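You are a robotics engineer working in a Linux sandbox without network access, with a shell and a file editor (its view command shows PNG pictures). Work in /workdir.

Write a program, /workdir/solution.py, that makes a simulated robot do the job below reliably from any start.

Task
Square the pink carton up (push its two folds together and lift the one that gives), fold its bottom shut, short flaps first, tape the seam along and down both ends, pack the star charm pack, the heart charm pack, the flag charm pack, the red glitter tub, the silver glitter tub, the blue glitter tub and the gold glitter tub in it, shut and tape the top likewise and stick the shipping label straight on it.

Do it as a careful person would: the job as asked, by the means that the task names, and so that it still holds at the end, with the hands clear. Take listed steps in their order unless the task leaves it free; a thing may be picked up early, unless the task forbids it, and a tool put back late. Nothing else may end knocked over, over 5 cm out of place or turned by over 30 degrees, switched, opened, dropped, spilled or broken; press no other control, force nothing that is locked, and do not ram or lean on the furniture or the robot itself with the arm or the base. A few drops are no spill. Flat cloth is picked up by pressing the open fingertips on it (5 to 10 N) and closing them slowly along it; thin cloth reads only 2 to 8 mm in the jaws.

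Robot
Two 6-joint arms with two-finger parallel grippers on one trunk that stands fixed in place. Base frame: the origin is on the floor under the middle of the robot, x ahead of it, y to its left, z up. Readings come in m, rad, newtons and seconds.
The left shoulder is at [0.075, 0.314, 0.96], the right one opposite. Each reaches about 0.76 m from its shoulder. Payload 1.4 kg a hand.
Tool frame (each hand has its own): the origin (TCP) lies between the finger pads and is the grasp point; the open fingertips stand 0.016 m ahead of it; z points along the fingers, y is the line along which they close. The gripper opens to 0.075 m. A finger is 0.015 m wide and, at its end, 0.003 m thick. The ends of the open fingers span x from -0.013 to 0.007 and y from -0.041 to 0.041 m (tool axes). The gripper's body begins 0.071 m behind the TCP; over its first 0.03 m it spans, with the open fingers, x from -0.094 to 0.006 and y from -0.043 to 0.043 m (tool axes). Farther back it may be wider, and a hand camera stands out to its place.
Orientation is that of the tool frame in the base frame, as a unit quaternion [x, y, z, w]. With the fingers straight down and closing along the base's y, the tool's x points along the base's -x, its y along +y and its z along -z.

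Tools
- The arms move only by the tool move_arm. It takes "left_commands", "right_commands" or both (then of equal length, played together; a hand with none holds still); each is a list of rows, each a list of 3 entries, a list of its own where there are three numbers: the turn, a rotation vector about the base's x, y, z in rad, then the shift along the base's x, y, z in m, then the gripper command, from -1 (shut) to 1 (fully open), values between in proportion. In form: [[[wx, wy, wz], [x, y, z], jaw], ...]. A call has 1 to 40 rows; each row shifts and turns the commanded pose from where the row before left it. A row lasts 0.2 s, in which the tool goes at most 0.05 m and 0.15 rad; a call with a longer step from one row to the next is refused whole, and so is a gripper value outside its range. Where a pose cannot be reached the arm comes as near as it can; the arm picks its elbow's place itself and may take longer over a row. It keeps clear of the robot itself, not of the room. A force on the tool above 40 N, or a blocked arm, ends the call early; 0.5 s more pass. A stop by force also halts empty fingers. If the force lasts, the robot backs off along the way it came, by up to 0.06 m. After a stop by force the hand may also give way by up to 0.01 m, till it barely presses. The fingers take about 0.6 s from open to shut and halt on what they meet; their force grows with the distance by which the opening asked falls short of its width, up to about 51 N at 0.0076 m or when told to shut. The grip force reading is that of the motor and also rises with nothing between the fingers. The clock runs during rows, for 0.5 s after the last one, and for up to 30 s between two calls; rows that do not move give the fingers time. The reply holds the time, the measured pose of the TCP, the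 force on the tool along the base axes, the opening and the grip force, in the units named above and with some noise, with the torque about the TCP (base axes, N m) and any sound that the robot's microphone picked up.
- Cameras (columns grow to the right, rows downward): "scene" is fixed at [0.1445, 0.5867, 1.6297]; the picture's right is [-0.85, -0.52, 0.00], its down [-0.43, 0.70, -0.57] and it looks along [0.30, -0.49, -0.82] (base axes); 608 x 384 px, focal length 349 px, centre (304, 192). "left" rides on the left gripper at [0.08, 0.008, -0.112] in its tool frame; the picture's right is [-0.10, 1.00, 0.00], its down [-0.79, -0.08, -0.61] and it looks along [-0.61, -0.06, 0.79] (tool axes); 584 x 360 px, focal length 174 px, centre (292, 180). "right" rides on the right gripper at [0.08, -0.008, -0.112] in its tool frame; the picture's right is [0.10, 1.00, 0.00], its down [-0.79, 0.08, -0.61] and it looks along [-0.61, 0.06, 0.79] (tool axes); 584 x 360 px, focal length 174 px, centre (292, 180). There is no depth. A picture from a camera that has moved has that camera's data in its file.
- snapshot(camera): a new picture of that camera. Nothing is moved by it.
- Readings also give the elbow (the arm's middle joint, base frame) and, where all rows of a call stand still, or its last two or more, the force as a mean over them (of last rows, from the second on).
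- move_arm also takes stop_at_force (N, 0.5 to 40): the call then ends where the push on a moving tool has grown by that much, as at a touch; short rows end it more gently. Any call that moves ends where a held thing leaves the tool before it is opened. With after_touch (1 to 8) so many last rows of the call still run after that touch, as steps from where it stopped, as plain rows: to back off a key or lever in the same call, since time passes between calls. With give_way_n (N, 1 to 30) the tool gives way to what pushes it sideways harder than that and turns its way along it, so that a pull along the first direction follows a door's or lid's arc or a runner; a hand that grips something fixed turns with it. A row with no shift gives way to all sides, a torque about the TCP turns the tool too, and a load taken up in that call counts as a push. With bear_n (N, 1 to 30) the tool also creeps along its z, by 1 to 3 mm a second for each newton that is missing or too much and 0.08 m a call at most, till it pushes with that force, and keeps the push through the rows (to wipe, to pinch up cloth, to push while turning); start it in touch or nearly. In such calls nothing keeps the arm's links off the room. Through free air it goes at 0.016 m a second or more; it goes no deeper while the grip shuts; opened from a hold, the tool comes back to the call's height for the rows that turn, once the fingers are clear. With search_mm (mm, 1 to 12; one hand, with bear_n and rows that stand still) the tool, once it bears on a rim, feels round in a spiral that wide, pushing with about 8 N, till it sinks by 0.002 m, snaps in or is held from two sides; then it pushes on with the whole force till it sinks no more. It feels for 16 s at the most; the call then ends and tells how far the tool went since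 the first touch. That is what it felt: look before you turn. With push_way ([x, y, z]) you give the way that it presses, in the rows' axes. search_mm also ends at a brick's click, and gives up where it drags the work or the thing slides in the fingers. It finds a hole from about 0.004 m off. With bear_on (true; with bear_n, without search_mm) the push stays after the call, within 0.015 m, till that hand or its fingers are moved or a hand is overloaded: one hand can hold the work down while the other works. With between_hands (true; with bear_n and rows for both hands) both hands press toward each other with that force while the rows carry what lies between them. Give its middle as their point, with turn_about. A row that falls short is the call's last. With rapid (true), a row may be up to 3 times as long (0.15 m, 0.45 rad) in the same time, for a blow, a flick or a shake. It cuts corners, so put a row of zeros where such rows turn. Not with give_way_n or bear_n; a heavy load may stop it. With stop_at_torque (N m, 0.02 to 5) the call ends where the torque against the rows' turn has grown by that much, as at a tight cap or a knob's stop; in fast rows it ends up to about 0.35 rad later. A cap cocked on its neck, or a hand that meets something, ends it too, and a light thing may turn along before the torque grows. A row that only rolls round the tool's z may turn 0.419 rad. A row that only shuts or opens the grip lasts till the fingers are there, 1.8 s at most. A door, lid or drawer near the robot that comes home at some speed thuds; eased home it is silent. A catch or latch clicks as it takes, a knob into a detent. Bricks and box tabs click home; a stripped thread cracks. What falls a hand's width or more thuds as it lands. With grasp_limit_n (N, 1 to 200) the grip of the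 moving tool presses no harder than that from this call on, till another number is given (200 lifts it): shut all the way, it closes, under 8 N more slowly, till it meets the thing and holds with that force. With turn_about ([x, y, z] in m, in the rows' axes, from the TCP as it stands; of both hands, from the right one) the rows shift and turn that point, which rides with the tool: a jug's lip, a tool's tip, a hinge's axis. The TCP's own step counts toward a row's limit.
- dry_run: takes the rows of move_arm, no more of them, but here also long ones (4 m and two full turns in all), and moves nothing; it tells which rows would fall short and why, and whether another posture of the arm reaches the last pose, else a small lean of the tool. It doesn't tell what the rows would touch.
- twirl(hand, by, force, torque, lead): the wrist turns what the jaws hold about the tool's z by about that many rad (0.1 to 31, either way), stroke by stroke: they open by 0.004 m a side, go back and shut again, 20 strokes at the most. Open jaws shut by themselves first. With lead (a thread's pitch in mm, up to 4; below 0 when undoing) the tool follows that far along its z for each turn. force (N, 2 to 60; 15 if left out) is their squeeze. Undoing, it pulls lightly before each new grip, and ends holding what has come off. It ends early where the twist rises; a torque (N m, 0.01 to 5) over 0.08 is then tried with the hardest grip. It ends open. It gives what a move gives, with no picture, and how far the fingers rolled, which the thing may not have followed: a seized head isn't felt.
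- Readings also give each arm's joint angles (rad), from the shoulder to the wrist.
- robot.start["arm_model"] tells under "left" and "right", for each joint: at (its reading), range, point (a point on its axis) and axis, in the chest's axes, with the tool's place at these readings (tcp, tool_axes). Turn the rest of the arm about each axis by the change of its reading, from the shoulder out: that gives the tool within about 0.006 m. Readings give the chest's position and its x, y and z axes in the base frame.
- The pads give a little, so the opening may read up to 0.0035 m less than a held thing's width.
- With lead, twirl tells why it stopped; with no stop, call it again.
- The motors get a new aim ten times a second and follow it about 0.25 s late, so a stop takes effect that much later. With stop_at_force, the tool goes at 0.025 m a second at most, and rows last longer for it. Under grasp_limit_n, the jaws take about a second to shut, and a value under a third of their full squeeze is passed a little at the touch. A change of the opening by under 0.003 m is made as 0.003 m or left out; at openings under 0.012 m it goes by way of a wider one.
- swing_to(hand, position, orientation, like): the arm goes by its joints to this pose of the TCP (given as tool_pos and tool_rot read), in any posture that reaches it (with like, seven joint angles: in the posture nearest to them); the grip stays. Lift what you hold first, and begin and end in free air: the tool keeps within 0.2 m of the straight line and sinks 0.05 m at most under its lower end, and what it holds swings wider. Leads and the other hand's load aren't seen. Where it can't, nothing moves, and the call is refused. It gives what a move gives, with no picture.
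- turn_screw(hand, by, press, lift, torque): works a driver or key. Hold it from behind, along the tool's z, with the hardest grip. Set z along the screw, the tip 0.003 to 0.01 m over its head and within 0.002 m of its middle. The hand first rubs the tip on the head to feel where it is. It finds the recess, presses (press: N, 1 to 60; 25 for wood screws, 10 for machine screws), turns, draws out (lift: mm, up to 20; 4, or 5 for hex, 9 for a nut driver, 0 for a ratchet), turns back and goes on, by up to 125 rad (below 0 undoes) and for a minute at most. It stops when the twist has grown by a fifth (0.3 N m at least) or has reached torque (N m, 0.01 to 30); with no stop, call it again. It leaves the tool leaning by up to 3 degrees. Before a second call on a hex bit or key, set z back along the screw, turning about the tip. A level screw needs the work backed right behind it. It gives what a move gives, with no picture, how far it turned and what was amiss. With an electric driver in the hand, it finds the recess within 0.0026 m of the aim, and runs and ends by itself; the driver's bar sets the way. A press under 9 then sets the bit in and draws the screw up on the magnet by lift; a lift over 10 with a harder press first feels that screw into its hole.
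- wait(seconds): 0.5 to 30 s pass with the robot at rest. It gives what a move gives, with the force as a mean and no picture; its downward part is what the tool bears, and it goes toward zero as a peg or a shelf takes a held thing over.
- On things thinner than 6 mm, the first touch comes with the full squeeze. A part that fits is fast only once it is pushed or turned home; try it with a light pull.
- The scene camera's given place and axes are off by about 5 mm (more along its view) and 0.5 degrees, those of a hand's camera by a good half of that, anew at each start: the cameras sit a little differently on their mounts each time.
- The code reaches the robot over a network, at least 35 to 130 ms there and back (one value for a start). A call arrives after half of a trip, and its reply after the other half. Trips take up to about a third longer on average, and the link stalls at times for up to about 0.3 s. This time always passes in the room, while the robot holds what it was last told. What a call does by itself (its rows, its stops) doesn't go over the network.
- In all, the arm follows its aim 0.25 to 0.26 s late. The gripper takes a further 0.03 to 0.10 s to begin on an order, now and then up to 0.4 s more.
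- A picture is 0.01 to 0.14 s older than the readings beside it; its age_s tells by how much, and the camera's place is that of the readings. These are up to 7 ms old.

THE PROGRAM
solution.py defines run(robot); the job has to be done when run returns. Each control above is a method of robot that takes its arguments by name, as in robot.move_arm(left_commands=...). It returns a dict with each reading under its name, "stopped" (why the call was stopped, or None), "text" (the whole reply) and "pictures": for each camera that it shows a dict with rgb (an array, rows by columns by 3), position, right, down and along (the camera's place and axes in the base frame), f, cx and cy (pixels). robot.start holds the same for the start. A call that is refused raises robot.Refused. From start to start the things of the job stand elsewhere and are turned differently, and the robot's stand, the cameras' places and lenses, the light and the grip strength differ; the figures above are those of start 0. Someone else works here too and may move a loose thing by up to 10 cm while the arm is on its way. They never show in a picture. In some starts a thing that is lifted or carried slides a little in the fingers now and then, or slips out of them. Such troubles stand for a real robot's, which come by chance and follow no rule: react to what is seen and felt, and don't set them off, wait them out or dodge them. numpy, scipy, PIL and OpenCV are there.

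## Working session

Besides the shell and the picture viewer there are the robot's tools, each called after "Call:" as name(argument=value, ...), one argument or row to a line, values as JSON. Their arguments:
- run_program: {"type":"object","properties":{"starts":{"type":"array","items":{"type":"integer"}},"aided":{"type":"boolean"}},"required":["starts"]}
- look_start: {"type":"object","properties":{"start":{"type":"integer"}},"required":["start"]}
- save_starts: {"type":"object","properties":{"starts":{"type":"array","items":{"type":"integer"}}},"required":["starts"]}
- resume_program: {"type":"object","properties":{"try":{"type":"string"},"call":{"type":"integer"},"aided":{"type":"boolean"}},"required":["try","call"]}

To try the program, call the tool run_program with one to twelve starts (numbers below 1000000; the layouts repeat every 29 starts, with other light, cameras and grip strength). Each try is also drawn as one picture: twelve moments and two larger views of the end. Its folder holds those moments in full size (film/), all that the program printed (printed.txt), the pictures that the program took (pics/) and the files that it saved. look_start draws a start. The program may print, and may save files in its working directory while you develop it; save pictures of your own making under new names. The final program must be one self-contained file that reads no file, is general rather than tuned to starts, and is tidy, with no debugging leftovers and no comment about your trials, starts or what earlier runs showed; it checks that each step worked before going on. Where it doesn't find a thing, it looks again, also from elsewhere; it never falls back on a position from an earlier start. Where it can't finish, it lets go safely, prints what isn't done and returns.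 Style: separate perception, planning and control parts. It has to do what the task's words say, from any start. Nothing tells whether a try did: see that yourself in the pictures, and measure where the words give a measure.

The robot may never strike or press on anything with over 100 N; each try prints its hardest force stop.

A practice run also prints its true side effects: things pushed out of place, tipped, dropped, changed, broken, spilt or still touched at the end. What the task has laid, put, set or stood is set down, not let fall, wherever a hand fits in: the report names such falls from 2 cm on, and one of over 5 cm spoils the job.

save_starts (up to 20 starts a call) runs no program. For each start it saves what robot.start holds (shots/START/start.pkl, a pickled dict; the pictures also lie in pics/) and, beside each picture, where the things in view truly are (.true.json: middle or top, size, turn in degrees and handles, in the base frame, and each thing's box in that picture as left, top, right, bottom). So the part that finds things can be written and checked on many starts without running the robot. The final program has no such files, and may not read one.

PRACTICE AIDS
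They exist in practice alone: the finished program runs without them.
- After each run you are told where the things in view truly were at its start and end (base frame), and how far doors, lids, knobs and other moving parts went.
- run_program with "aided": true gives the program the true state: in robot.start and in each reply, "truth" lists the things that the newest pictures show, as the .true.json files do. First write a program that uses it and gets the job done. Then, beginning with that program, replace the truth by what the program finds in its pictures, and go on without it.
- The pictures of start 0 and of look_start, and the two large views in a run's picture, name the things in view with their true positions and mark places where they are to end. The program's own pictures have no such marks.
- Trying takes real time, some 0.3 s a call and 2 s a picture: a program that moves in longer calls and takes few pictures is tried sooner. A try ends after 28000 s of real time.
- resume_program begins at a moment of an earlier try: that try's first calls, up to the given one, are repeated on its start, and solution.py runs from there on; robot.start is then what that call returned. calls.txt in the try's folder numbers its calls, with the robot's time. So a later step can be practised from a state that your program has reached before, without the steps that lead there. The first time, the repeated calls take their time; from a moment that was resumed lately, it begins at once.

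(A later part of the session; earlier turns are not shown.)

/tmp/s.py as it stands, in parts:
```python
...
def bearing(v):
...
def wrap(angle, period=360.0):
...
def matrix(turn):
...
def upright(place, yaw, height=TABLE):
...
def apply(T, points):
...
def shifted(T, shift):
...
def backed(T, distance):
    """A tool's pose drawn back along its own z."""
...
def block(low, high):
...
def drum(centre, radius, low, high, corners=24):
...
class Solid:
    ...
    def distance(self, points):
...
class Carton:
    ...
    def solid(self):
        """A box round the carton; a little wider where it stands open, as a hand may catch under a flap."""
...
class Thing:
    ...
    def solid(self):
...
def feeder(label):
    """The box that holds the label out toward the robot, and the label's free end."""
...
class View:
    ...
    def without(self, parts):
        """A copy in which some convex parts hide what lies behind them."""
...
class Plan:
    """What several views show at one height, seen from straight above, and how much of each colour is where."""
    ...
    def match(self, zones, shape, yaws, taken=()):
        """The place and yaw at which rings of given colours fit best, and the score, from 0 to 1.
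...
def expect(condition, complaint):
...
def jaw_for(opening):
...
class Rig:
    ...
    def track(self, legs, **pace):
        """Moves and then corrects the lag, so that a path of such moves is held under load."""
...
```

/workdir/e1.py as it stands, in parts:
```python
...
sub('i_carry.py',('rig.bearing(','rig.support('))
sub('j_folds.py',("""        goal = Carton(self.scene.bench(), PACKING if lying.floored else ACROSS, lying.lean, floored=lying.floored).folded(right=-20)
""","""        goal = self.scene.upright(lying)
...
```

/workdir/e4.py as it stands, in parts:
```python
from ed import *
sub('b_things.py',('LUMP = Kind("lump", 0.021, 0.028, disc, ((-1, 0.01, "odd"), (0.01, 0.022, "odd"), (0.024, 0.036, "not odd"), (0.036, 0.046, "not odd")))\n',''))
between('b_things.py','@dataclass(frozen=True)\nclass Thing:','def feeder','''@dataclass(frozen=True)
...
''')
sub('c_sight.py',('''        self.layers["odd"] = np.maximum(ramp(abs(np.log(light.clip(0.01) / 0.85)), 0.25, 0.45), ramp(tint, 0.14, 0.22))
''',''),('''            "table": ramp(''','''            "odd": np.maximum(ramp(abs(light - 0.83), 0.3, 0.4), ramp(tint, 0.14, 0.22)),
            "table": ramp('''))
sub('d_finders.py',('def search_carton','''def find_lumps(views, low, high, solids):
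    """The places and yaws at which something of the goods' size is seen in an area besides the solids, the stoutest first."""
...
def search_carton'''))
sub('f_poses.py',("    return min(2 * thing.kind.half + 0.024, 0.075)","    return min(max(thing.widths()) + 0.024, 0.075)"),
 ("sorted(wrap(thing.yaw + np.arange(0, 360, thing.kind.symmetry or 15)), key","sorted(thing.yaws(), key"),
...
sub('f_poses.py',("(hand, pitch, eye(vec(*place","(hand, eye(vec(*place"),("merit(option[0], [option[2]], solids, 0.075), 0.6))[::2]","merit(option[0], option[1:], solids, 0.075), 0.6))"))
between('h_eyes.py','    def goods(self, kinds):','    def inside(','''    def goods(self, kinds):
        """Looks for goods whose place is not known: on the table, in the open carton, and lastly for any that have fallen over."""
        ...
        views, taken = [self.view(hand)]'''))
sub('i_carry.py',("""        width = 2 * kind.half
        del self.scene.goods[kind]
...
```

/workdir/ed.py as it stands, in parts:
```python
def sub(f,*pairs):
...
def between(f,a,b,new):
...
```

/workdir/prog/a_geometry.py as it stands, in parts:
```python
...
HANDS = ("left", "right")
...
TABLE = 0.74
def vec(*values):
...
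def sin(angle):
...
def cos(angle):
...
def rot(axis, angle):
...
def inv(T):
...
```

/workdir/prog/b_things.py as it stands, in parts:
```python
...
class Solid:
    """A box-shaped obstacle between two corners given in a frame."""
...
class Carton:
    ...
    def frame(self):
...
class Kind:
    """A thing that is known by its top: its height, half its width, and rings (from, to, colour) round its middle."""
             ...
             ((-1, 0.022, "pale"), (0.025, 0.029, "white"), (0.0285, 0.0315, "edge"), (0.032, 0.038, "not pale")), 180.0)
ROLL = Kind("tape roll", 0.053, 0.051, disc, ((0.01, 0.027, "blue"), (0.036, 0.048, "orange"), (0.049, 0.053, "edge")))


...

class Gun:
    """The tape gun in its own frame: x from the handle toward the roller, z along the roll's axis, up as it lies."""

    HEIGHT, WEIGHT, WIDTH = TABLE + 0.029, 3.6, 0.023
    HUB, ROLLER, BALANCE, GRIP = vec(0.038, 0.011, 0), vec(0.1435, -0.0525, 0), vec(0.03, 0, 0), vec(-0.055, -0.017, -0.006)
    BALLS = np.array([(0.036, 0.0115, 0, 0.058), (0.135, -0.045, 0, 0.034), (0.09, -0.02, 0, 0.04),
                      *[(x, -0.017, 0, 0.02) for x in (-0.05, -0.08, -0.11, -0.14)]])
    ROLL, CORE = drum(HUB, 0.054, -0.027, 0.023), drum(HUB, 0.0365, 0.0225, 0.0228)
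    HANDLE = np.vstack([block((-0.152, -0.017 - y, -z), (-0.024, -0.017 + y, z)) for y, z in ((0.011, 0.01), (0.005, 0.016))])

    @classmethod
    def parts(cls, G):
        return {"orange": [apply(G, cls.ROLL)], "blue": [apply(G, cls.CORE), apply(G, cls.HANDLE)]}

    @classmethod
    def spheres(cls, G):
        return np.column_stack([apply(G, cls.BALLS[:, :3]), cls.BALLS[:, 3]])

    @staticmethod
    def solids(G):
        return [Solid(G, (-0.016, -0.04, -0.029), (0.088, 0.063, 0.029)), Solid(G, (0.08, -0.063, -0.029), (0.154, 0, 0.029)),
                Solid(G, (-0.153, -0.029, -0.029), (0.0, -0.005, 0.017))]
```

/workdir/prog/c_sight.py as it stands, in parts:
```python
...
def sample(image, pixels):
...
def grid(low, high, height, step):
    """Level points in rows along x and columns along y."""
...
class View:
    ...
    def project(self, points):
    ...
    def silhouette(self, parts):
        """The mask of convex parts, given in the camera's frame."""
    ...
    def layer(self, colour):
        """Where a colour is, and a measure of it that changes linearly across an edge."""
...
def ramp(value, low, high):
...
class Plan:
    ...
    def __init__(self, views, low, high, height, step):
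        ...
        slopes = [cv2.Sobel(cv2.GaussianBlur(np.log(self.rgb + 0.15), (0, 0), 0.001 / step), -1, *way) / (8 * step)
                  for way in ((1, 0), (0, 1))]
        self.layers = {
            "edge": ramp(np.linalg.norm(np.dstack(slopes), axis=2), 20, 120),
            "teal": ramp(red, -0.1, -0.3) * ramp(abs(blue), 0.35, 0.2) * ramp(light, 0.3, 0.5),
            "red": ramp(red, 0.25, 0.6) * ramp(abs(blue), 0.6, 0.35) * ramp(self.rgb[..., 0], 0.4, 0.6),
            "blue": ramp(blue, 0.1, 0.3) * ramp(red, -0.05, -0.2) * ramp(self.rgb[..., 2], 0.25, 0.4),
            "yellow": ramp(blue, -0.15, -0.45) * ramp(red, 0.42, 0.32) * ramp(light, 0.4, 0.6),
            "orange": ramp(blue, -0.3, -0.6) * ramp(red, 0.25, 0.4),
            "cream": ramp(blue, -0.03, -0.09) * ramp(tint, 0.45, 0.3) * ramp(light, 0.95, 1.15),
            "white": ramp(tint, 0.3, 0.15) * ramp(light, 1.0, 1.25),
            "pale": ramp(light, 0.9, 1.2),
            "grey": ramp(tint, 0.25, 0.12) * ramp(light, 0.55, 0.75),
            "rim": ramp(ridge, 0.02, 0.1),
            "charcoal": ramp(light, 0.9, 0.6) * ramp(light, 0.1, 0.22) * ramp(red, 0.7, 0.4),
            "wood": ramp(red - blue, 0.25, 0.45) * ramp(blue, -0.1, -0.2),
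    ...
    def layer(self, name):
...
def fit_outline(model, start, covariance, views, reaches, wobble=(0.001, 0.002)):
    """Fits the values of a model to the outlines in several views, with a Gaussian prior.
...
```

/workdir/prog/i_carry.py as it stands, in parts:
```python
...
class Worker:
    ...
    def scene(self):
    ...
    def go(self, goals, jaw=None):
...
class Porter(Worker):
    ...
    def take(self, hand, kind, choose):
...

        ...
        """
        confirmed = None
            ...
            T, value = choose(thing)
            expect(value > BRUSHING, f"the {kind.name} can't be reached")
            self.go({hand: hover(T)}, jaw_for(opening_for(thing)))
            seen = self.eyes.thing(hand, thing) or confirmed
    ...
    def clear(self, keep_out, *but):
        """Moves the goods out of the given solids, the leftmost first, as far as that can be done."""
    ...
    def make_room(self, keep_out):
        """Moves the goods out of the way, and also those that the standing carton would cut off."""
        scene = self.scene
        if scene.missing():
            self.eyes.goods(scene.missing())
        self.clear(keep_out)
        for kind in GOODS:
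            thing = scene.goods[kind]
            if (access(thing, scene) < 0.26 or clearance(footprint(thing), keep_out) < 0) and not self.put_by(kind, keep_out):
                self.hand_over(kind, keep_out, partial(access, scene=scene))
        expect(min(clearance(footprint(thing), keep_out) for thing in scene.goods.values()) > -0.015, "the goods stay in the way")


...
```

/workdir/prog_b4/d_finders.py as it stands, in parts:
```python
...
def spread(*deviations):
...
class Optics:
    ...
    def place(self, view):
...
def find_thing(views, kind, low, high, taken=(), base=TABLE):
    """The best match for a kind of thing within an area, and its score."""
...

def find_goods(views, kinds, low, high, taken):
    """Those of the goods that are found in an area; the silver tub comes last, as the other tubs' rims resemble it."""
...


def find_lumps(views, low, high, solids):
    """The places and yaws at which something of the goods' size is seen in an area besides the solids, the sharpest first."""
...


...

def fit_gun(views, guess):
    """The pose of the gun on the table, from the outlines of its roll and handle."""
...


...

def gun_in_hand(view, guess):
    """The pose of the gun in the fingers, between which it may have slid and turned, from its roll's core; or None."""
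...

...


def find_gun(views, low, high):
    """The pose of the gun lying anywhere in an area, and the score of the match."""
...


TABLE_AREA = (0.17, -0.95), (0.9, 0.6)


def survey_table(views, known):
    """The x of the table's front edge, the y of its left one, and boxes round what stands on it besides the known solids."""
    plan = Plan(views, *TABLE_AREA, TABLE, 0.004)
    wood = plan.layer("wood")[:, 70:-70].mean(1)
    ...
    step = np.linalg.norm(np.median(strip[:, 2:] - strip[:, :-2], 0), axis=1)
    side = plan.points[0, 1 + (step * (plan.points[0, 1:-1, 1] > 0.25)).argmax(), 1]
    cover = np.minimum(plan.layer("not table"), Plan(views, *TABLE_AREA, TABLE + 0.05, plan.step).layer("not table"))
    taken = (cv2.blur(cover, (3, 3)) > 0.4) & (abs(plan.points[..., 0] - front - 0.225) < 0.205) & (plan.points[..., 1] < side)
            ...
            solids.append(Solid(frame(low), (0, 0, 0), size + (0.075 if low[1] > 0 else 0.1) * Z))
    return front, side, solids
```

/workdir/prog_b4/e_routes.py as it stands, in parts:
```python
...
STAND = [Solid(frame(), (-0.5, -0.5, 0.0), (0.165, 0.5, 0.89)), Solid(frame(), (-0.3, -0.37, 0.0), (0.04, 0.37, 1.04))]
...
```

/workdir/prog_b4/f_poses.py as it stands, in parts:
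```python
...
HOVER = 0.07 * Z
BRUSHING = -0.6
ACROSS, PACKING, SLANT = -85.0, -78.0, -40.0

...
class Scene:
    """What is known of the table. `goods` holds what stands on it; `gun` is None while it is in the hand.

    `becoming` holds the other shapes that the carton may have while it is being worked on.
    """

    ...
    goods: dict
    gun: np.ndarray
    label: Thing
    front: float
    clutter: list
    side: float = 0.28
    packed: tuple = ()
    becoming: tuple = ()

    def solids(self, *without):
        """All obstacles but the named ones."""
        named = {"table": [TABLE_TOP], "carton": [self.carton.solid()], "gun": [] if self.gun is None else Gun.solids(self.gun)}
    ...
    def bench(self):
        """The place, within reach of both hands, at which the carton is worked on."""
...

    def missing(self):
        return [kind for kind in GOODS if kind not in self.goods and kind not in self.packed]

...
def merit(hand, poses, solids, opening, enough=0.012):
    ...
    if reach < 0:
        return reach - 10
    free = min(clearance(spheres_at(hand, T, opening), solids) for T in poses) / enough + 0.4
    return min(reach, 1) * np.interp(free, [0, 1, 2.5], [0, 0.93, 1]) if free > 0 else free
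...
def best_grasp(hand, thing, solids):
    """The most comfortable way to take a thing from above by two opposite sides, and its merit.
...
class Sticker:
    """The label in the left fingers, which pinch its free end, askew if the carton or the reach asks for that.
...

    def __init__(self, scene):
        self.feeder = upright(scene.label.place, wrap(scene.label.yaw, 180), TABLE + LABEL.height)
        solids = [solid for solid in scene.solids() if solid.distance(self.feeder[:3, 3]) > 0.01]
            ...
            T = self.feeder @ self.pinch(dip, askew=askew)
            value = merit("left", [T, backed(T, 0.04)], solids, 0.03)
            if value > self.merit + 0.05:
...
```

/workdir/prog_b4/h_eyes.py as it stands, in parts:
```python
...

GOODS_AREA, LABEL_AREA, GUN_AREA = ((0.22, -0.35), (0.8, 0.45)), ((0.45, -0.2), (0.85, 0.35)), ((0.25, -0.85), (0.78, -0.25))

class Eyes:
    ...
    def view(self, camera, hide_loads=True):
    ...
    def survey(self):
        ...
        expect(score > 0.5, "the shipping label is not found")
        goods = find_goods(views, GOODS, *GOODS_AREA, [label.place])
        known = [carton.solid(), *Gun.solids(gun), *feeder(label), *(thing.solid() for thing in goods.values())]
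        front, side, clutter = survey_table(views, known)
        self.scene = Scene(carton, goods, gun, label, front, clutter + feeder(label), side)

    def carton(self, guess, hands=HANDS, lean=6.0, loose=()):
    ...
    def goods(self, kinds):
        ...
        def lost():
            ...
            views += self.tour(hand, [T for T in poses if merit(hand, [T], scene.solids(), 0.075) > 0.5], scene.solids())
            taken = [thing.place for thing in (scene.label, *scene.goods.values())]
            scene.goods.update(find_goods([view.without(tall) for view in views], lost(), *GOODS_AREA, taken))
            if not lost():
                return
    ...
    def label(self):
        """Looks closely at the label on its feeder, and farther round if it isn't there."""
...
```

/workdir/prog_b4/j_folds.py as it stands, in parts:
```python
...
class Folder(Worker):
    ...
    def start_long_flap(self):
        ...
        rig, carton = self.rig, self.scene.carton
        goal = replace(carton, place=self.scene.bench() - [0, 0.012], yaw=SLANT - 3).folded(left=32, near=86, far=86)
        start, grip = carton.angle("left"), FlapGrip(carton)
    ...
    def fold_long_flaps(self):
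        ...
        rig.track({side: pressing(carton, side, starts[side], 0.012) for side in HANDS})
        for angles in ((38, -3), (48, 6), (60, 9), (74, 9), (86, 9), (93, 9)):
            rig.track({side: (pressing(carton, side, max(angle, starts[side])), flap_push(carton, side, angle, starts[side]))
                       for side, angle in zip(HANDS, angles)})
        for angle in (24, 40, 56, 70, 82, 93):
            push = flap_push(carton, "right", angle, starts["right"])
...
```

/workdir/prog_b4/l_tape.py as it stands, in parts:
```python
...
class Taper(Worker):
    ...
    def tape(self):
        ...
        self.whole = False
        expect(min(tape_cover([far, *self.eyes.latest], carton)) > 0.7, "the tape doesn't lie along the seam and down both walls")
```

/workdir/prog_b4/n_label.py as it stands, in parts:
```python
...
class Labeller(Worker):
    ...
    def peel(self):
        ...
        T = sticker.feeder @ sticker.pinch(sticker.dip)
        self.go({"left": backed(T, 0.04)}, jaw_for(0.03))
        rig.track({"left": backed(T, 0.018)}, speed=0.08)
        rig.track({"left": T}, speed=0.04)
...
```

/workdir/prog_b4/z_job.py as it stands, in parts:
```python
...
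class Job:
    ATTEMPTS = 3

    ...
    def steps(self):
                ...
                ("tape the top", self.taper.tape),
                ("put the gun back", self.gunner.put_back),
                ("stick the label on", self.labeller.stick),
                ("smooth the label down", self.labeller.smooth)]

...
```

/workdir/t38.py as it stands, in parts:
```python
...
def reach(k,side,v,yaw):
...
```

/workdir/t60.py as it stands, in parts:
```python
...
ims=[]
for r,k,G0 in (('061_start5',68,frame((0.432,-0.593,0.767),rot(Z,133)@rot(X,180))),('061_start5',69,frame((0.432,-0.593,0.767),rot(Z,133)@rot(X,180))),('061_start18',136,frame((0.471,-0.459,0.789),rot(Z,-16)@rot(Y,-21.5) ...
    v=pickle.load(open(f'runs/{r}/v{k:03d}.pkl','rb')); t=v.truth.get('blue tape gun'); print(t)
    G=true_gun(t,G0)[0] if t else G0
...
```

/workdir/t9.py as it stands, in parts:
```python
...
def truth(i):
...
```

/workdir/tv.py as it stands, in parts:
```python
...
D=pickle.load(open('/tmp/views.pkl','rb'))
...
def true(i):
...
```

View /workdir/v/a.png

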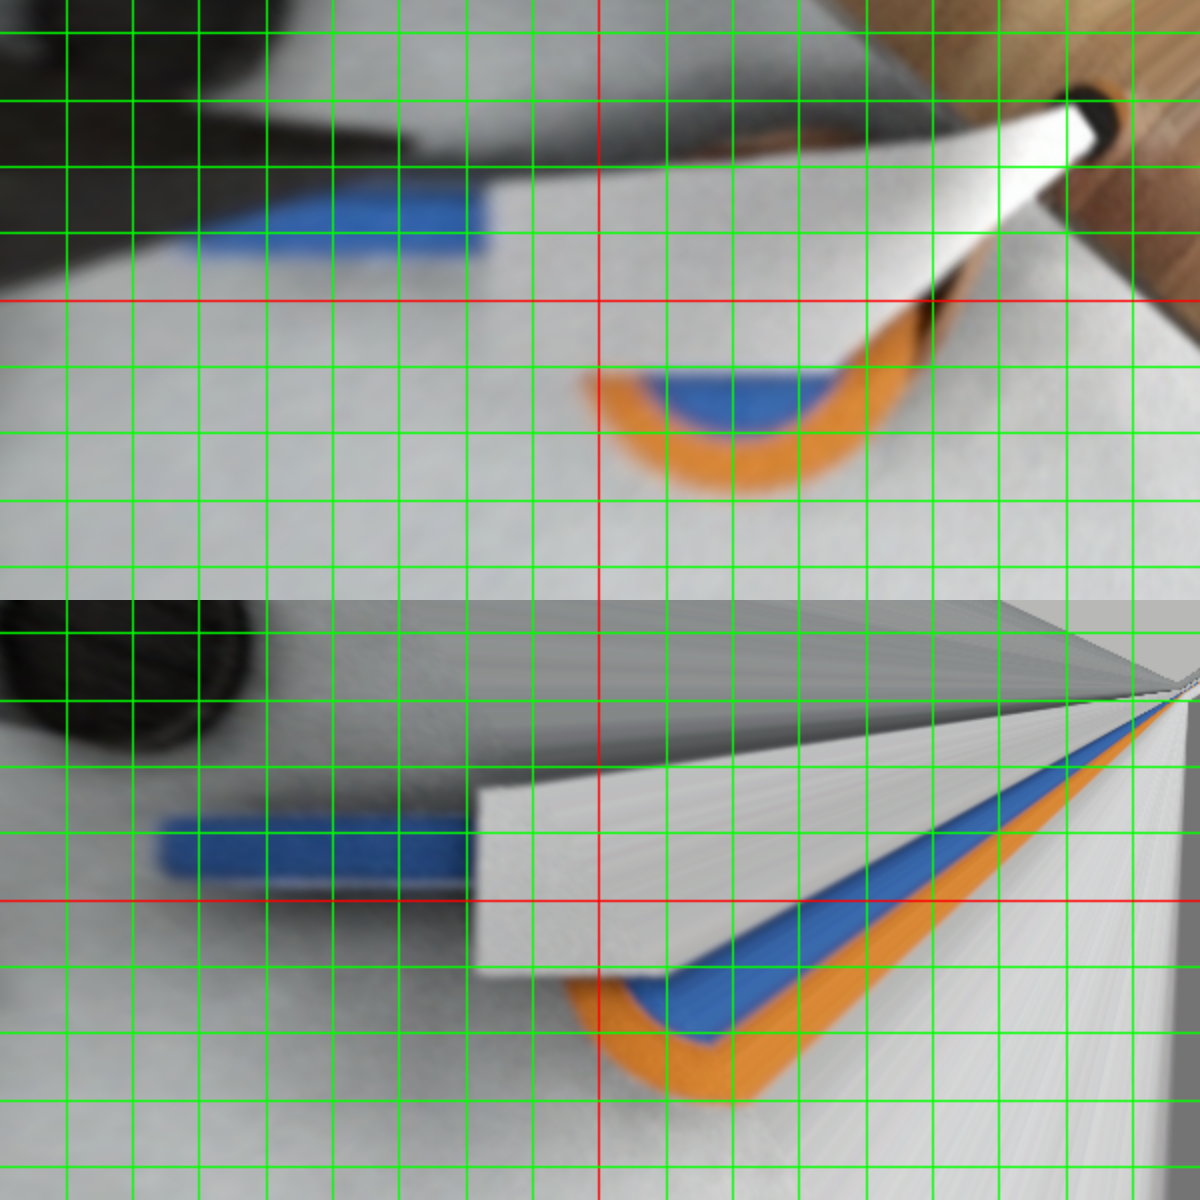

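```bash
cd /workdir; cat > e70.py <<'E'
from ed import *
# --- survey / goods
between('d_finders.py','def find_goods','def find_lumps','''def find_goods(views, kinds, front, taken):
    """Those of the goods that are found on the table. A match at its back, where pictures stand, counts for less.

    The silver tub comes last, as the other tubs' rims resemble it.
    """
    found = {}
    for kind in sorted(kinds, key=lambda kind: "silver" in kind.name):
        others = taken + [other.place for other in found.values()]
        matches = [find_thing(views, kind, (front + near, -0.35), (front + far, 0.45), others) for near, far in ((0, 0.29), (0.3, 0.42))]
        thing, score = max(((thing, score * (0.85 if thing.place[0] > front + 0.335 else 1)) for thing, score in matches),
                           key=lambda match: match[1])
        if score > 0.62:
            found[kind] = thing
    return found


''')
sub('d_finders.py',('''def survey_table(views, known):
    """The x of the table's front edge, the y of its left one, and boxes round what stands on it besides the known solids."""
''','''def table_edges(views):
    """The x of the table's front edge and the y of its left one."""
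'''),('''    side = plan.points[0, 1 + (step * (plan.points[0, 1:-1, 1] > 0.25)).argmax(), 1]
''','''    return front, plan.points[0, 1 + (step * (plan.points[0, 1:-1, 1] > 0.25)).argmax(), 1]


def find_clutter(views, front, side, known):
    """Boxes round what stands on the table besides the known solids."""
    plan = Plan(views, *TABLE_AREA, TABLE, 0.004)
'''),('    return front, side, solids','    return solids'))
sub('h_eyes.py',('GOODS_AREA, LABEL_AREA, GUN_AREA = ((0.22, -0.35), (0.8, 0.45)), ((0.45, -0.2), (0.85, 0.35)), ((0.25, -0.85), (0.78, -0.25))',
 'LABEL_AREA = (0.45, -0.2), (0.85, 0.35)'),
('''        goods = find_goods(views, GOODS, *GOODS_AREA, [label.place])
''','''        front, side = table_edges(views)
        goods = find_goods(views, GOODS, front, [label.place])
'''),('''        front, side, clutter = survey_table(views, known)
        self.scene = Scene(carton, goods, gun, label, front, clutter + feeder(label), side)
''','''        self.scene = Scene(carton, goods, gun, gun, label, front, side, find_clutter(views, front, side, known) + feeder(label))
'''),('''            taken = [thing.place for thing in (scene.label, *scene.goods.values())]
            scene.goods.update(find_goods([view.without(tall) for view in views], lost(), *GOODS_AREA, taken))
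''','''            taken = [thing.place for thing in (scene.label, *scene.goods.values(), *scene.decoys)]
            for thing in find_goods([view.without(tall) for view in views], lost(), scene.front, taken).values():
                scene.recognise(thing)
'''))
sub('f_poses.py',('''    `becoming` holds the other shapes that the carton may have while it is being worked on.
''','''    `home` is where the gun belongs, `becoming` holds the other shapes that the carton may have while it is being
    worked on, and `decoys` what was taken for goods but is out of all reach.
'''),('''    gun: np.ndarray
    label: Thing
    front: float
    clutter: list
    side: float = 0.28
    packed: tuple = ()
    becoming: tuple = ()
''','''    gun: np.ndarray
    home: np.ndarray
    label: Thing
    front: float
    side: float
    clutter: list
    packed: tuple = ()
    becoming: tuple = ()
    decoys: tuple = ()
'''),('''    def missing(self):
''','''    def recognise(self, thing):
        """Notes one of the goods, which may so far have been taken for clutter."""
        self.goods[thing.kind] = thing
        self.clutter = [solid for solid in self.clutter
                        if solid.distance(vec(*thing.place, TABLE + 0.02)) > 0 or (solid.high - solid.low).max() > 0.105]

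    def missing(self):
'''),('BRUSHING = -0.6\n','BRUSHING, OUT_OF_REACH = -0.6, -10.0\n'),('        return reach - 10\n','        return reach + OUT_OF_REACH\n'))
sub('i_carry.py',('''            expect(value > BRUSHING, f"the {kind.name} can't be reached")
''','''            if value < OUT_OF_REACH:
                self.scene.decoys += (self.scene.goods.pop(kind),)
            expect(value > BRUSHING, f"the {kind.name} can't be reached")
'''))
# --- long flaps
sub('j_folds.py',('place=self.scene.bench() - [0, 0.012], yaw=SLANT - 3','place=self.scene.bench(), yaw=SLANT - 3'),
('''        for angles in ((38, -3), (48, 6), (60, 9), (74, 9), (86, 9), (93, 9)):
''','''        for left, against in ((38, 12), (48, 16), (60, 16), (74, 15), (86, 12), (93, 12)):
            angles = left, min(starts["right"] + against, 9)
'''),('for angle in (24, 40, 56, 70, 82, 93):','for angle in (10, 24, 40, 56, 70, 82, 93):'))
# --- label
sub('n_label.py',('''        self.go({"left": backed(T, 0.04)}, jaw_for(0.03))
''','''        self.go({"left": shifted(backed(T, 0.04), -0.004 * Z)}, jaw_for(Sticker.OPENING))
        rig.track({"left": shifted(backed(T, 0.03), -0.002 * Z)}, speed=0.08)
'''))
sub('f_poses.py',('''    def __init__(self, scene):
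        self.feeder''','''    OPENING = 0.046

    def __init__(self, scene):
        self.feeder'''),('[T, backed(T, 0.04)], solids, 0.03)','[T, backed(T, 0.04)], solids, self.OPENING)'))
sub('l_tape.py',('carton)) > 0.7,','carton)) > 0.55,'))
sub('z_job.py',('ATTEMPTS = 3','ATTEMPTS = 4'),('''                ("put the gun back", self.gunner.put_back),
''',''),('self.labeller.smooth)]','self.labeller.smooth),\n                ("put the gun back", self.gunner.put_back)]'))
E
python3 e70.py; python3 cks.py 061 07 2>/dev/null | head -30; grep -n "Scene(" *.py | head; cat tv.py | head -30; sed -n 1,200p dry.py
```

```text
5 500 7:9,-4/-41 l1 (36,-22,86,86)
6 445 7:9,0/-39 l1 (36,-23,86,86)
11 456 7:14,-5/-42 l-0 (37,-24,86,86)
12 456 7:8,-2/-40 l1 (34,-22,86,86)
13 500 7:12,-7/-41 l1 (36,-22,86,86)
15 500 7:8,-7/-42 l1 (34,-22,86,86)
17 456 7:12,-2/-41 l1 (36,-23,86,86)
18 456 7:13,-1/-39 l0 (34,-22,86,86)
21 500 7:10,-5/-40 l2 (36,-22,86,86)
23 500 7:5,-7/-42 l2 (34,-20,86,86)
26 456 7:4,-3/-40 l1 (34,-23,86,86)
dry.py:56:    c,G,goods,front,side,S,label=w; return Scene(c,{g.kind:g for g in goods},G,label,front,S+feeder(label),side)
e70.py:38:        self.scene = Scene(carton, goods, gun, label, front, clutter + feeder(label), side)
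e70.py:39:''','''        self.scene = Scene(carton, goods, gun, gun, label, front, side, find_clutter(views, front, side, known) + feeder(label))
t32.py:5:    views=D[n][1]; c,G,goods,front,S,lab=W[n]; sc=Scene(c,{},G,lab,front,S+feeder(lab))
t33.py:4:  c,G,goods,front,side,S,label=W[n]; sc=Scene(c,{},G,label,front,S+feeder(label),side)
t35.py:4:  c,G,goods,front,side,S,label=W[n]; sc=Scene(c,{},G,label,front,S+feeder(label),side)
t36.py:4:c,G,goods,front,side,S,label=W[24]; sc=Scene(c,{},G,label,front,S+feeder(label),side)
from t19 import *
D=pickle.load(open('/tmp/views.pkl','rb'))
for i in D:
    for v in D[i][1]: v.rgb=v.rgb.astype(np.float32)
NAMES=['star charm pack','heart charm pack','flag charm pack','red glitter tub','silver glitter tub','blue glitter tub','gold glitter tub']
def true(i):
    T=truth(i)
    for v in D[i][1]: T.update({t['name']:t for t in v.truth})
    return T
"""kinematic dry run with oracle eyes: python3 dry.py [-f FIRST_STEP] [-l LAST] START.."""
import sys,os,pickle,time,traceback
sys.path.insert(0,'/workdir/prog')
from z_job import *
import z_job,h_eyes
np.set_printoptions(precision=3,suppress=True,linewidth=220)
W=pickle.load(open('/workdir/worlds.pkl','rb'))
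MODS=[m for m in list(sys.modules.values()) if '/prog/' in (getattr(m,'__file__',None) or '')]
def soft(ok,why):
    if not ok and ('reach' in why or 'room' in why or 'in the way' in why): raise Trouble(why)
for m in MODS:
    m.expect=soft; m.search_carton=lambda v,g,*a:g; m.flap_angle=lambda v,c,s,e:c.angle(s); m.gun_near=lambda v,g:g; m.tape_cover=lambda v,c:(1,1); m.fit_carton=lambda v,g,*a:(g,Fit(0,0,1,99))
FAULT=float(os.environ.get('FAULT',0))
class Fake:
    class Refused(Exception): pass
    def __init__(s,n):
        s.start=pickle.load(open(f'/workdir/shots/{n%29}/start.pkl','rb')); s.now={k:v for k,v in s.start.items() if k!='pictures'}
        s.T={h:read_pose(s.now,h) for h in HANDS}; s.worst={}; s.job=None; s.moving=[]
    def note(s,key,v,more=''):
        if v<s.worst.get(key,(9,))[0]:
            f=[f for f in traceback.extract_stack() if ('/prog/' in f.filename or f.name=='survey') and f.name not in('move','play','track','travel','go','anchor')][-1]; s.worst[key]=(v,f'{f.name}:{f.lineno}{more and chr(47)+more}')
    def put(s):
        B={}
        for h in HANDS:
            q,r=Arm(h).solve(s.T[h]); s.note('room '+h[0],r)
            s.now[h+'_tool_pos']=s.T[h][:3,3].tolist(); s.now[h+'_tool_rot']=Rotation.from_matrix(s.T[h][:3,:3]).as_quat().tolist()
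            H=s.job.rig.hands[h]; B[h]=spheres_at(h,H.bias.true(s.T[h],-H.effort(H.aim,NO_PUSH)/Arm.STIFFNESS),s.now[h+'_width'],H.load)
            sc=s.job.eyes.scene
            if sc:
                s.note('clutter',clearance(B[h],sc.clutter+STAND),f'{h[0]}{np.argmin([clearance(b[None],sc.clutter+STAND) for b in B[h]])}' if clearance(B[h],sc.clutter+STAND)<0.01 else '')
                others=sc.solids('table','carton')[len(STAND)+len(sc.clutter):]
                if others: s.note('things',clearance(B[h][[0,1,2,3,4,5,6,7,-1]],others))
            if sc and any(f.name=='travel' for f in traceback.extract_stack()) and h in s.moving:
                P=[]
                for part in sc.carton.parts()[:8]:
                    F=frame(part[0],np.column_stack([unit(part[k]-part[0]) for k in (4,2,1)])); p=apply(inv(F),part); P.append(Solid(F,p.min(0),p.max(0)))
                s.note('carton',clearance(B[h],P),f'{h[0]}{np.argmin([clearance(b[None],P) for b in B[h]])}' if clearance(B[h],P)<0.01 else '')
        big=lambda b:b[b[:,3]>0.015]
        s.note('arms',clearance(big(B['left']),STAND[:0]+[Solid(frame(),(9,9,9),(10,10,10))],big(B['right'])))
    def move_arm(s,**k):
        n=max(map(len,k.values())); s.moving=[key[:-9] for key in k]
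        for i in range(n):
            for key,rows in k.items():
                h=key[:-9]; w,d,j=rows[i]; assert len(rows)==n and np.linalg.norm(d)<=0.05 and np.linalg.norm(w)<=0.15,(w,d)
                s.T[h]=frame(s.T[h][:3,3]+d,matrix(w)@s.T[h][:3,:3]); s.now[h+'_width']=(j+1)*0.0375 if not(len(s.job.rig.hands[h].load) and FAULT) else max(0.023,(j+1)*0.0375+0.004)
            s.put()
        s.now['time']+=0.2*n+0.6; s.now['stopped']=None; s.now['heard']='rip'
        if FAULT and s.job.eyes.scene and np.random.rand()<FAULT:
            s.now['stopped']='force'; print('   fault at',[f.name for f in traceback.extract_stack() if '/prog/' in f.filename][1:5])
        return dict(s.now)
    def swing_to(s,hand,position,orientation): s.T[hand]=frame(position,Rotation.from_quat(orientation).as_matrix()); s.put(); return dict(s.now)
    def wait(s,seconds): s.now['time']+=seconds; return dict(s.now)
def world(n):
    w=W[n]
    if isinstance(w,Scene): return copy.deepcopy(w)
    c,G,goods,front,side,S,label=w; return Scene(c,{g.kind:g for g in goods},G,label,front,S+feeder(label),side)
def oracle(job,n):
    e=job.eyes
    def survey():
        job.rig.travel(REST,UNSURVEYED,OPEN); o4=np.radians(float(os.environ.get('OFF4',0))); job.rig.set_biases({h:e.optics.bias(h,np.r_[Optics.OFFSETS+[0,0,0,o4,0,0],np.zeros(9)]) for h in HANDS}); e.scene=world(n); return e.scene
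    z_job.Seam.feel=lambda *a:0; z_job.Seam.miss=lambda *a:0*Z
    e.survey=survey; e.follow_goods=lambda:False; e.view=lambda *c:None; job.gunner.gauge=lambda:None; e.thing=lambda h,t:t; e.goods=lambda k:None; e.label_on=lambda c:None; e.label_on_feeder=lambda:False; h_eyes.find_thing=lambda v,k,*a,**kw:(e.scene.label,1)
    if hasattr(sys.modules['__main__'],'more'): more(job)
exec(open('/workdir/dry_more.py').read()) if os.path.exists('/workdir/dry_more.py') else None
if __name__=='__main__':
  a=sys.argv[1:]; first=last=None; every='-v' in a; a=[x for x in a if x!='-v']
  CK=None
  if '-c' in a: k=a.index('-c'); CK=a[k+1]; del a[k:k+2]
  if '-l' in a: k=a.index('-l'); last=a[k+1]; del a[k:k+2]
  if '-f' in a: k=a.index('-f'); first=a[k+1]; del a[k:k+2]
  for n in (map(int,a) if a else W):
    for h in HANDS: ARMS[h].base=Arm(h).base
    r=Fake(n); job=r.job=Job(r); oracle(job,n); t0=time.time(); out=[]; on=not first
    done=[]
    if CK:
        c=pickle.load(open(CK,'rb')); job.rig.hands=c['hands']; job.eyes.scene=c['scene']; done=c['done']
        for h in HANDS: job.rig.hands[h].arm=ARMS[h]
        job.rig.set_biases({h:job.rig.hands[h].bias for h in HANDS})
        for name,d in c['own'].items(): (job if name=='job' else getattr(job,name)).__dict__.update(d)
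        for h in HANDS: r.T[h]=job.rig.hands[h].sent
        for h in HANDS: r.now[h+'_tool_pos']=r.T[h][:3,3].tolist(); r.now[h+'_tool_rot']=Rotation.from_matrix(r.T[h][:3,:3]).as_quat().tolist()
    for words,step in job.steps():
        if words in done: continue
        r.worst={}; on=on or first in words
        try: job.persist(step) if FAULT else step()
        except Trouble as e: out.append(f'   TROUBLE {words}: {e} {[f"{f.name}:{f.lineno}" for f in traceback.extract_tb(e.__traceback__)][1:4]}'); break
        lim={'room l':0.1,'room r':0.1,'clutter':0.004,'things':0.0,'arms':0.012,'carton':0.008}
        bad=[f'{k} {v:.3f}@{w}' for k,(v,w) in r.worst.items() if v<lim[k] or every]
        if bad and on: out.append(f'   {words}: '+', '.join(bad))
        if last and last in words: break
    print(n,''.join(k.name[0] for k in job.eyes.scene.packed),f"t={r.now['time']:.0f} cpu={time.time()-t0:.0f}",*out,sep='\n' if out else ' ')
```

```bash
cd /workdir; cat > e71.py <<'E'
from ed import *
sub('f_poses.py',('BRUSHING, OUT_OF_REACH = -0.6, -10.0\n','BRUSHING = -0.6\n'),('        return reach + OUT_OF_REACH\n','        return reach - 10\n'))
sub('i_carry.py',('''            if value < OUT_OF_REACH:
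                self.scene.decoys += (self.scene.goods.pop(kind),)
''',''),('''        scene = self.scene
        if scene.missing():
            self.eyes.goods(scene.missing())
        self.clear(keep_out)
''','''        scene = self.scene
        for kind, thing in list(scene.goods.items()):
            if all(best_grasp(hand, thing, STAND + scene.clutter)[1] < BRUSHING for hand in HANDS):
                scene.decoys += (scene.goods.pop(kind),)
        if scene.missing():
            self.eyes.goods(scene.missing())
        self.clear(keep_out)
'''))
# --- gun model
between('b_things.py','class Gun:',None,'''class Gun:
    """The tape gun in its own frame: x from the handle toward the roller, z along the roll's axis, up as it should lie.

    `ATTITUDES` gives its pitch for each roll about the handle at which it may come to rest after a fall. `TIPPING` gives
    the roll and pitch in which it is let go to get it nearer to lying right, and the roll at which it then rests.
    """

    WEIGHT, WIDTH, THICKNESS = 3.6, 0.023, 0.032
    HUB, ROLLER, BALANCE, GRIP = vec(0.038, 0.011, 0), vec(0.1435, -0.0525, 0), vec(0.03, 0, 0), vec(-0.055, -0.017, -0.006)
    BALLS = np.array([(0.036, 0.0115, 0, 0.058), (0.135, -0.045, 0, 0.034), (0.09, -0.02, 0, 0.04),
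                      *[(x, -0.017, 0, 0.02) for x in (-0.05, -0.08, -0.11, -0.14)]])
    ROLL, CORE = drum(HUB, 0.054, -0.027, 0.023), drum(HUB, 0.0365, 0.0225, 0.0228)
    HANDLE = np.vstack([block((-0.152, -0.017 - y, -z), (-0.024, -0.017 + y, z)) for y, z in ((0.011, 0.01), (0.005, 0.016))])
    PLATE = np.array([(x, y, -0.029) for x, y in ((-0.035, -0.035), (-0.035, 0.022), (0.07, 0.022), (0.149, -0.049), (0.142, -0.061))])
    HULL = np.vstack([ROLL, HANDLE, PLATE, drum(ROLLER, 0.01, -0.027, 0.025)])
    ATTITUDES = {0: 0.0, 180: 4.0, -90: 21.5, 90: 6.7}
    TIPPING = {180: (-95, 6.0, -90), -90: (-40, 0.0, 0), 90: (40, 3.0, 0)}

    @classmethod
    def lying(cls, roll, pitch=None):
        """Its pose where it touches a level top, in a frame on that top."""
        R = rot(Y, -(cls.ATTITUDES[roll] if pitch is None else pitch)) @ rot(X, roll)
        return frame(-(cls.HULL @ R[2]).min() * Z, R)

    @classmethod
    def attitude(cls, G):
        return max(cls.ATTITUDES, key=lambda roll: G[2, 1] * sin(roll) + G[2, 2] * cos(roll))

    @classmethod
    def parts(cls, G):
        core = cls.CORE - 0.049 * Z * (G[2, 2] < -0.5)
        return {"orange": [apply(G, cls.ROLL)], "blue": [apply(G, core), apply(G, cls.HANDLE)]}

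    @classmethod
    def spheres(cls, G):
        return np.column_stack([apply(G, cls.BALLS[:, :3]), cls.BALLS[:, 3]])

    @staticmethod
    def solids(G):
        """Its roll, its nose and its handle."""
        return [Solid(G, (-0.016, -0.04, -0.029), (0.088, 0.063, 0.029)), Solid(G, (0.08, -0.063, -0.029), (0.154, 0, 0.029)),
                Solid(G, (-0.153, -0.029, -0.029), (0.0, -0.005, 0.017))]
''')
between('d_finders.py','def fit_gun','def gun_in_hand','''def past_plate(views, G):
    """The views without what the gun's side plate hides in them."""
    return [view.without([apply(G, Gun.PLATE)]) if apply(inv(G), view.pose[:3, 3])[2] < Gun.PLATE[0, 2] else view for view in views]


def fit_gun(views, guess):
    """The pose of the gun on the table, from the outlines of its roll and handle."""
    def pose(x):
        return frame(guess[:3, 3] + x[:3], matrix(x[3:]) @ guess[:3, :3])

    slack = 1e-4 if Gun.attitude(guess) == 0 else 0.02
    prior, poses = spread(0.012, 0.012, 1e-4, slack, slack, 0.12), [view.pose for view in views]
    return pose(fit_outline(lambda x: (Gun.parts(pose(x)), poses), np.zeros(6), prior, past_plate(views, guess), (14, 9, 6, 4, 3)).values)


def gun_areas(views, G):
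    """For the roll and the handle of a gun in a pose, the area that is in sight and the area that has the gun's colours."""
    areas = np.full((2, 2), 1e-9)
    for view in past_plate(views, G):
        local, coloured = inv(view.pose) @ G, np.maximum(view.layer("orange")[0], view.layer("blue")[0])
        for sums, part in zip(areas.T, (Gun.ROLL, Gun.HANDLE)):
            mask = view.silhouette([apply(local, part)]) * view.clear
            sums += vec(mask.sum(), (mask * coloured).sum()) * (local[2, 3] / view.f) ** 2
    return areas


def gun_near(views, guess):
    """The pose of the gun if views show it about where it is thought to lie, else None."""
    G = fit_gun(views, fit_gun(views, guess))
    seen, coloured = gun_areas(views, G)
    return G if (coloured > seen * (0.4, 0.78)).all() and seen.min() > 1.5e-4 else None


''')
between('d_finders.py','def find_gun','TABLE_AREA =','''def colour_share(views, colour, points):
    """For each of the points, the share of the views that show a colour there, among those that see it."""
    pixels = [view.project(points) for view in views]
    seen = np.array([sample(view.clear, at) > 0.99 for view, at in zip(views, pixels)])
    return (seen * [sample(view.layer(colour)[0], at) for view, at in zip(views, pixels)]).sum(0) / (seen.sum(0) + 0.3)


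def find_gun(views, rolls):
    """The pose of the gun, anywhere on the right hand's side of the table and at any of the given rolls; or None."""
    middle = vec(-0.095, Gun.GRIP[1], 0)
    handle = middle + np.outer(np.linspace(-0.05, 0.04, 7), X)
    rim = [Gun.HUB + 0.045 * vec(cos(angle), sin(angle), 0) for angle in range(30, 151, 20)]
    spots = grid((0.2, -0.9), (0.78, -0.05), TABLE + 0.026, 0.008).reshape(-1, 3)
    spots, found = spots[np.argsort(-colour_share(views, "blue", spots))[:250]], []
    for roll in rolls:
        turned = [upright((0, 0), yaw) @ Gun.lying(roll) for yaw in range(0, 360, 6)]
        poses = np.array([shifted(G, (spot - apply(G, middle)) * [1, 1, 0]) for G in turned for spot in spots])
        blue, orange = (colour_share(views, colour, points @ poses[:, :3, :3].swapaxes(1, 2) + poses[:, None, :3, 3]).mean(1)
                        for colour, points in (("blue", handle), ("orange", rim)))
        found.append(fit_gun(views, fit_gun(views, poses[(blue * (0.2 + orange)).argmax()])))
    areas = [gun_areas(views, G).sum(1) for G in found]
    best = np.argmax([coloured - 0.6 * seen for seen, coloured in areas])
    return found[best] if areas[best][1] > max(0.6 * areas[best][0], 0.003) else None


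''')
sub('b_things.py',('''ROLL = Kind("tape roll", 0.053, 0.051, disc, ((0.01, 0.027, "blue"), (0.036, 0.048, "orange"), (0.049, 0.053, "edge")))
''',''))
sub('c_sight.py',('''            "orange": ramp(blue, -0.3, -0.6) * ramp(red, 0.25, 0.4),
''',''))
E
python3 e71.py; ls /tmp/views.pkl; cat > t61.py <<'E'
from tv import *
import time
from gt import true_gun
def load(r,k):
    v=pickle.load(open(f'runs/{r}/v{k:03d}.pkl','rb')); v.rgb=np.float32(v.rgb); v.clear=np.float32(v.clear); v.layers={}; return v
def rep(tag,V,t,rolls):
    t0=time.time(); G=find_gun(V,rolls)
    print(tag,None if G is None else (Gun.attitude(G),np.round((G[:3,3]-t['centre'])*1e3),round(wrap(bearing(G[:,0])-t['yaw']),1),np.round(gun_areas(V,G)*1e4).tolist()),f'{time.time()-t0:.1f}s')
for r,ks in (('061_start5',(68,69)),('061_start18',(136,137))):
    V=[load(r,k) for k in ks]; rep(r,V,V[0].truth['blue tape gun'],Gun.ATTITUDES)
    for k in range(ks[0]-6,ks[0]):
        v=load(r,k); print(k,v.camera,v.truth.get('blue tape gun',{}).get('centre'))
    V2=V+[load(r,k) for k in range(ks[0]-3,ks[0])]; rep(r,V2,V[0].truth['blue tape gun'],Gun.ATTITUDES)
for i in D:
    V=D[i][1]; t=true(i)['blue tape gun']; rep(i,V,t,(0,)); rep(i,V[:1]+V[-2:],t,Gun.ATTITUDES)
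E
python3 t61.py
```

```text
/tmp/views.pkl
061_start5 (180, array([-3., -2., -0.]), np.float64(0.6), [[52.0, 19.0], [32.0, 15.0]]) 0.8s
62 scene [0.432, -0.593, 0.767]
63 left [0.432, -0.593, 0.767]
64 right [0.432, -0.593, 0.767]
65 scene None
66 left None
67 right None
061_start5 (180, array([-4., -2., -0.]), np.float64(0.6), [[156.0, 33.0], [100.0, 22.0]]) 1.0s
061_start18 None 0.7s
130 scene [0.471, -0.459, 0.789]
131 left [0.471, -0.459, 0.789]
132 right [0.471, -0.459, 0.789]
133 scene [0.471, -0.459, 0.789]
134 left [0.471, -0.459, 0.789]
135 right [0.471, -0.459, 0.789]
061_start18 (-90, array([-1.,  3.,  1.]), np.float64(0.5), [[190.0, 142.0], [122.0, 107.0]]) 0.9s
0 (0, array([-1., -1.,  0.]), np.float64(-1.0), [[1516.0, 1014.0], [1017.0, 911.0]]) 1.1s
0 (0, array([-0.,  1.,  0.]), np.float64(-0.7), [[262.0, 133.0], [188.0, 123.0]]) 0.7s
1 (0, array([ 1.,  0., -0.]), np.float64(-0.5), [[1226.0, 921.0], [780.0, 805.0]]) 1.1s
1 (0, array([ 2.,  0., -0.]), np.float64(-0.1), [[194.0, 128.0], [132.0, 114.0]]) 0.7s
4 (0, array([-6., -0., -0.]), np.float64(-1.5), [[1279.0, 908.0], [860.0, 805.0]]) 1.0s
4 (0, array([-4.,  0., -0.]), np.float64(-1.0), [[179.0, 101.0], [145.0, 95.0]]) 0.7s
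6 (0, array([ 0., -2.,  0.]), np.float64(-0.2), [[1464.0, 688.0], [985.0, 565.0]]) 1.1s
6 (0, array([ 1., -2.,  0.]), np.float64(0.0), [[250.0, 94.0], [171.0, 56.0]]) 0.8s
7 (0, array([-6., -3., -0.]), np.float64(-1.2), [[1418.0, 631.0], [947.0, 524.0]]) 1.0s
7 (0, array([-6., -1.,  0.]), np.float64(-1.1), [[248.0, 115.0], [189.0, 103.0]]) 0.7s
8 (0, array([-3., -0., -0.]), np.float64(-1.2), [[1103.0, 893.0], [637.0, 766.0]]) 1.0s
8 (0, array([-3.,  1., -0.]), np.float64(-0.4), [[202.0, 84.0], [143.0, 69.0]]) 0.7s
10 (0, array([-3., -1., -0.]), np.float64(-0.5), [[1193.0, 1046.0], [749.0, 941.0]]) 1.1s
10 (0, array([-2., -0., -0.]), np.float64(-0.1), [[148.0, 118.0], [107.0, 110.0]]) 0.8sTraceback (most recent call last):
  File "/workdir/t61.py", line 15, in <module>
    V=D[i][1]; t=true(i)['blue tape gun']; rep(i,V,t,(0,)); rep(i,V[:1]+V[-2:],t,Gun.ATTITUDES)
                 ~~~~~~~^^^^^^^^^^^^^^^^^
KeyError: 'blue tape gun'
```

```bash
cd /workdir; cat > t62.py <<'E'
from tv import *
import d_finders
def load(r,k):
    v=pickle.load(open(f'runs/{r}/v{k:03d}.pkl','rb')); v.rgb=np.float32(v.rgb); v.clear=np.float32(v.clear); v.layers={}; return v
ga=d_finders.gun_areas
ims=[]
def show(V,G):
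    row=[]
    for v in V:
        im=np.uint8(v.rgb.clip(0,255)*(0.5+0.5*v.clear[...,None])).copy(); m=np.maximum(v.layer('orange')[0],v.layer('blue')[0])>0
        im[m]=im[m]//2+np.uint8([0,120,0])
        for p in (Gun.ROLL,Gun.HANDLE,Gun.PLATE): cv2.polylines(im,[cv2.convexHull(np.int32(v.project(apply(G,p))))],True,(255,0,0),1)
        row.append(cv2.resize(im,(584,360))[::-1,::-1])
    ims.append(np.hstack(row))
def g(V,G):
    a=ga(V,G); print(Gun.attitude(G),G[:3,3],bearing(G[:,0]),np.round(a*1e4).tolist()); show(V,G); return a
d_finders.gun_areas=g
find_gun([load('061_start18',k) for k in (136,137)],Gun.ATTITUDES)
cv2.imwrite('v/a.png',np.vstack(ims)[...,::-1])
E
python3 t62.py
```

```text
0 [  0.5  -0.5   0.8] -21.65470518472723 [[178.0, 77.0], [74.0, 47.0]]
180 [  0.5  -0.4   0.8] 15.675083900756874 [[70.0, 72.0], [41.0, 35.0]]
-90 [  0.6  -0.5   0.8] -1.8839048361853876 [[73.0, 119.0], [46.0, 54.0]]
90 [  0.5  -0.4   0.8] -9.338292953399822 [[167.0, 80.0], [66.0, 56.0]]
```

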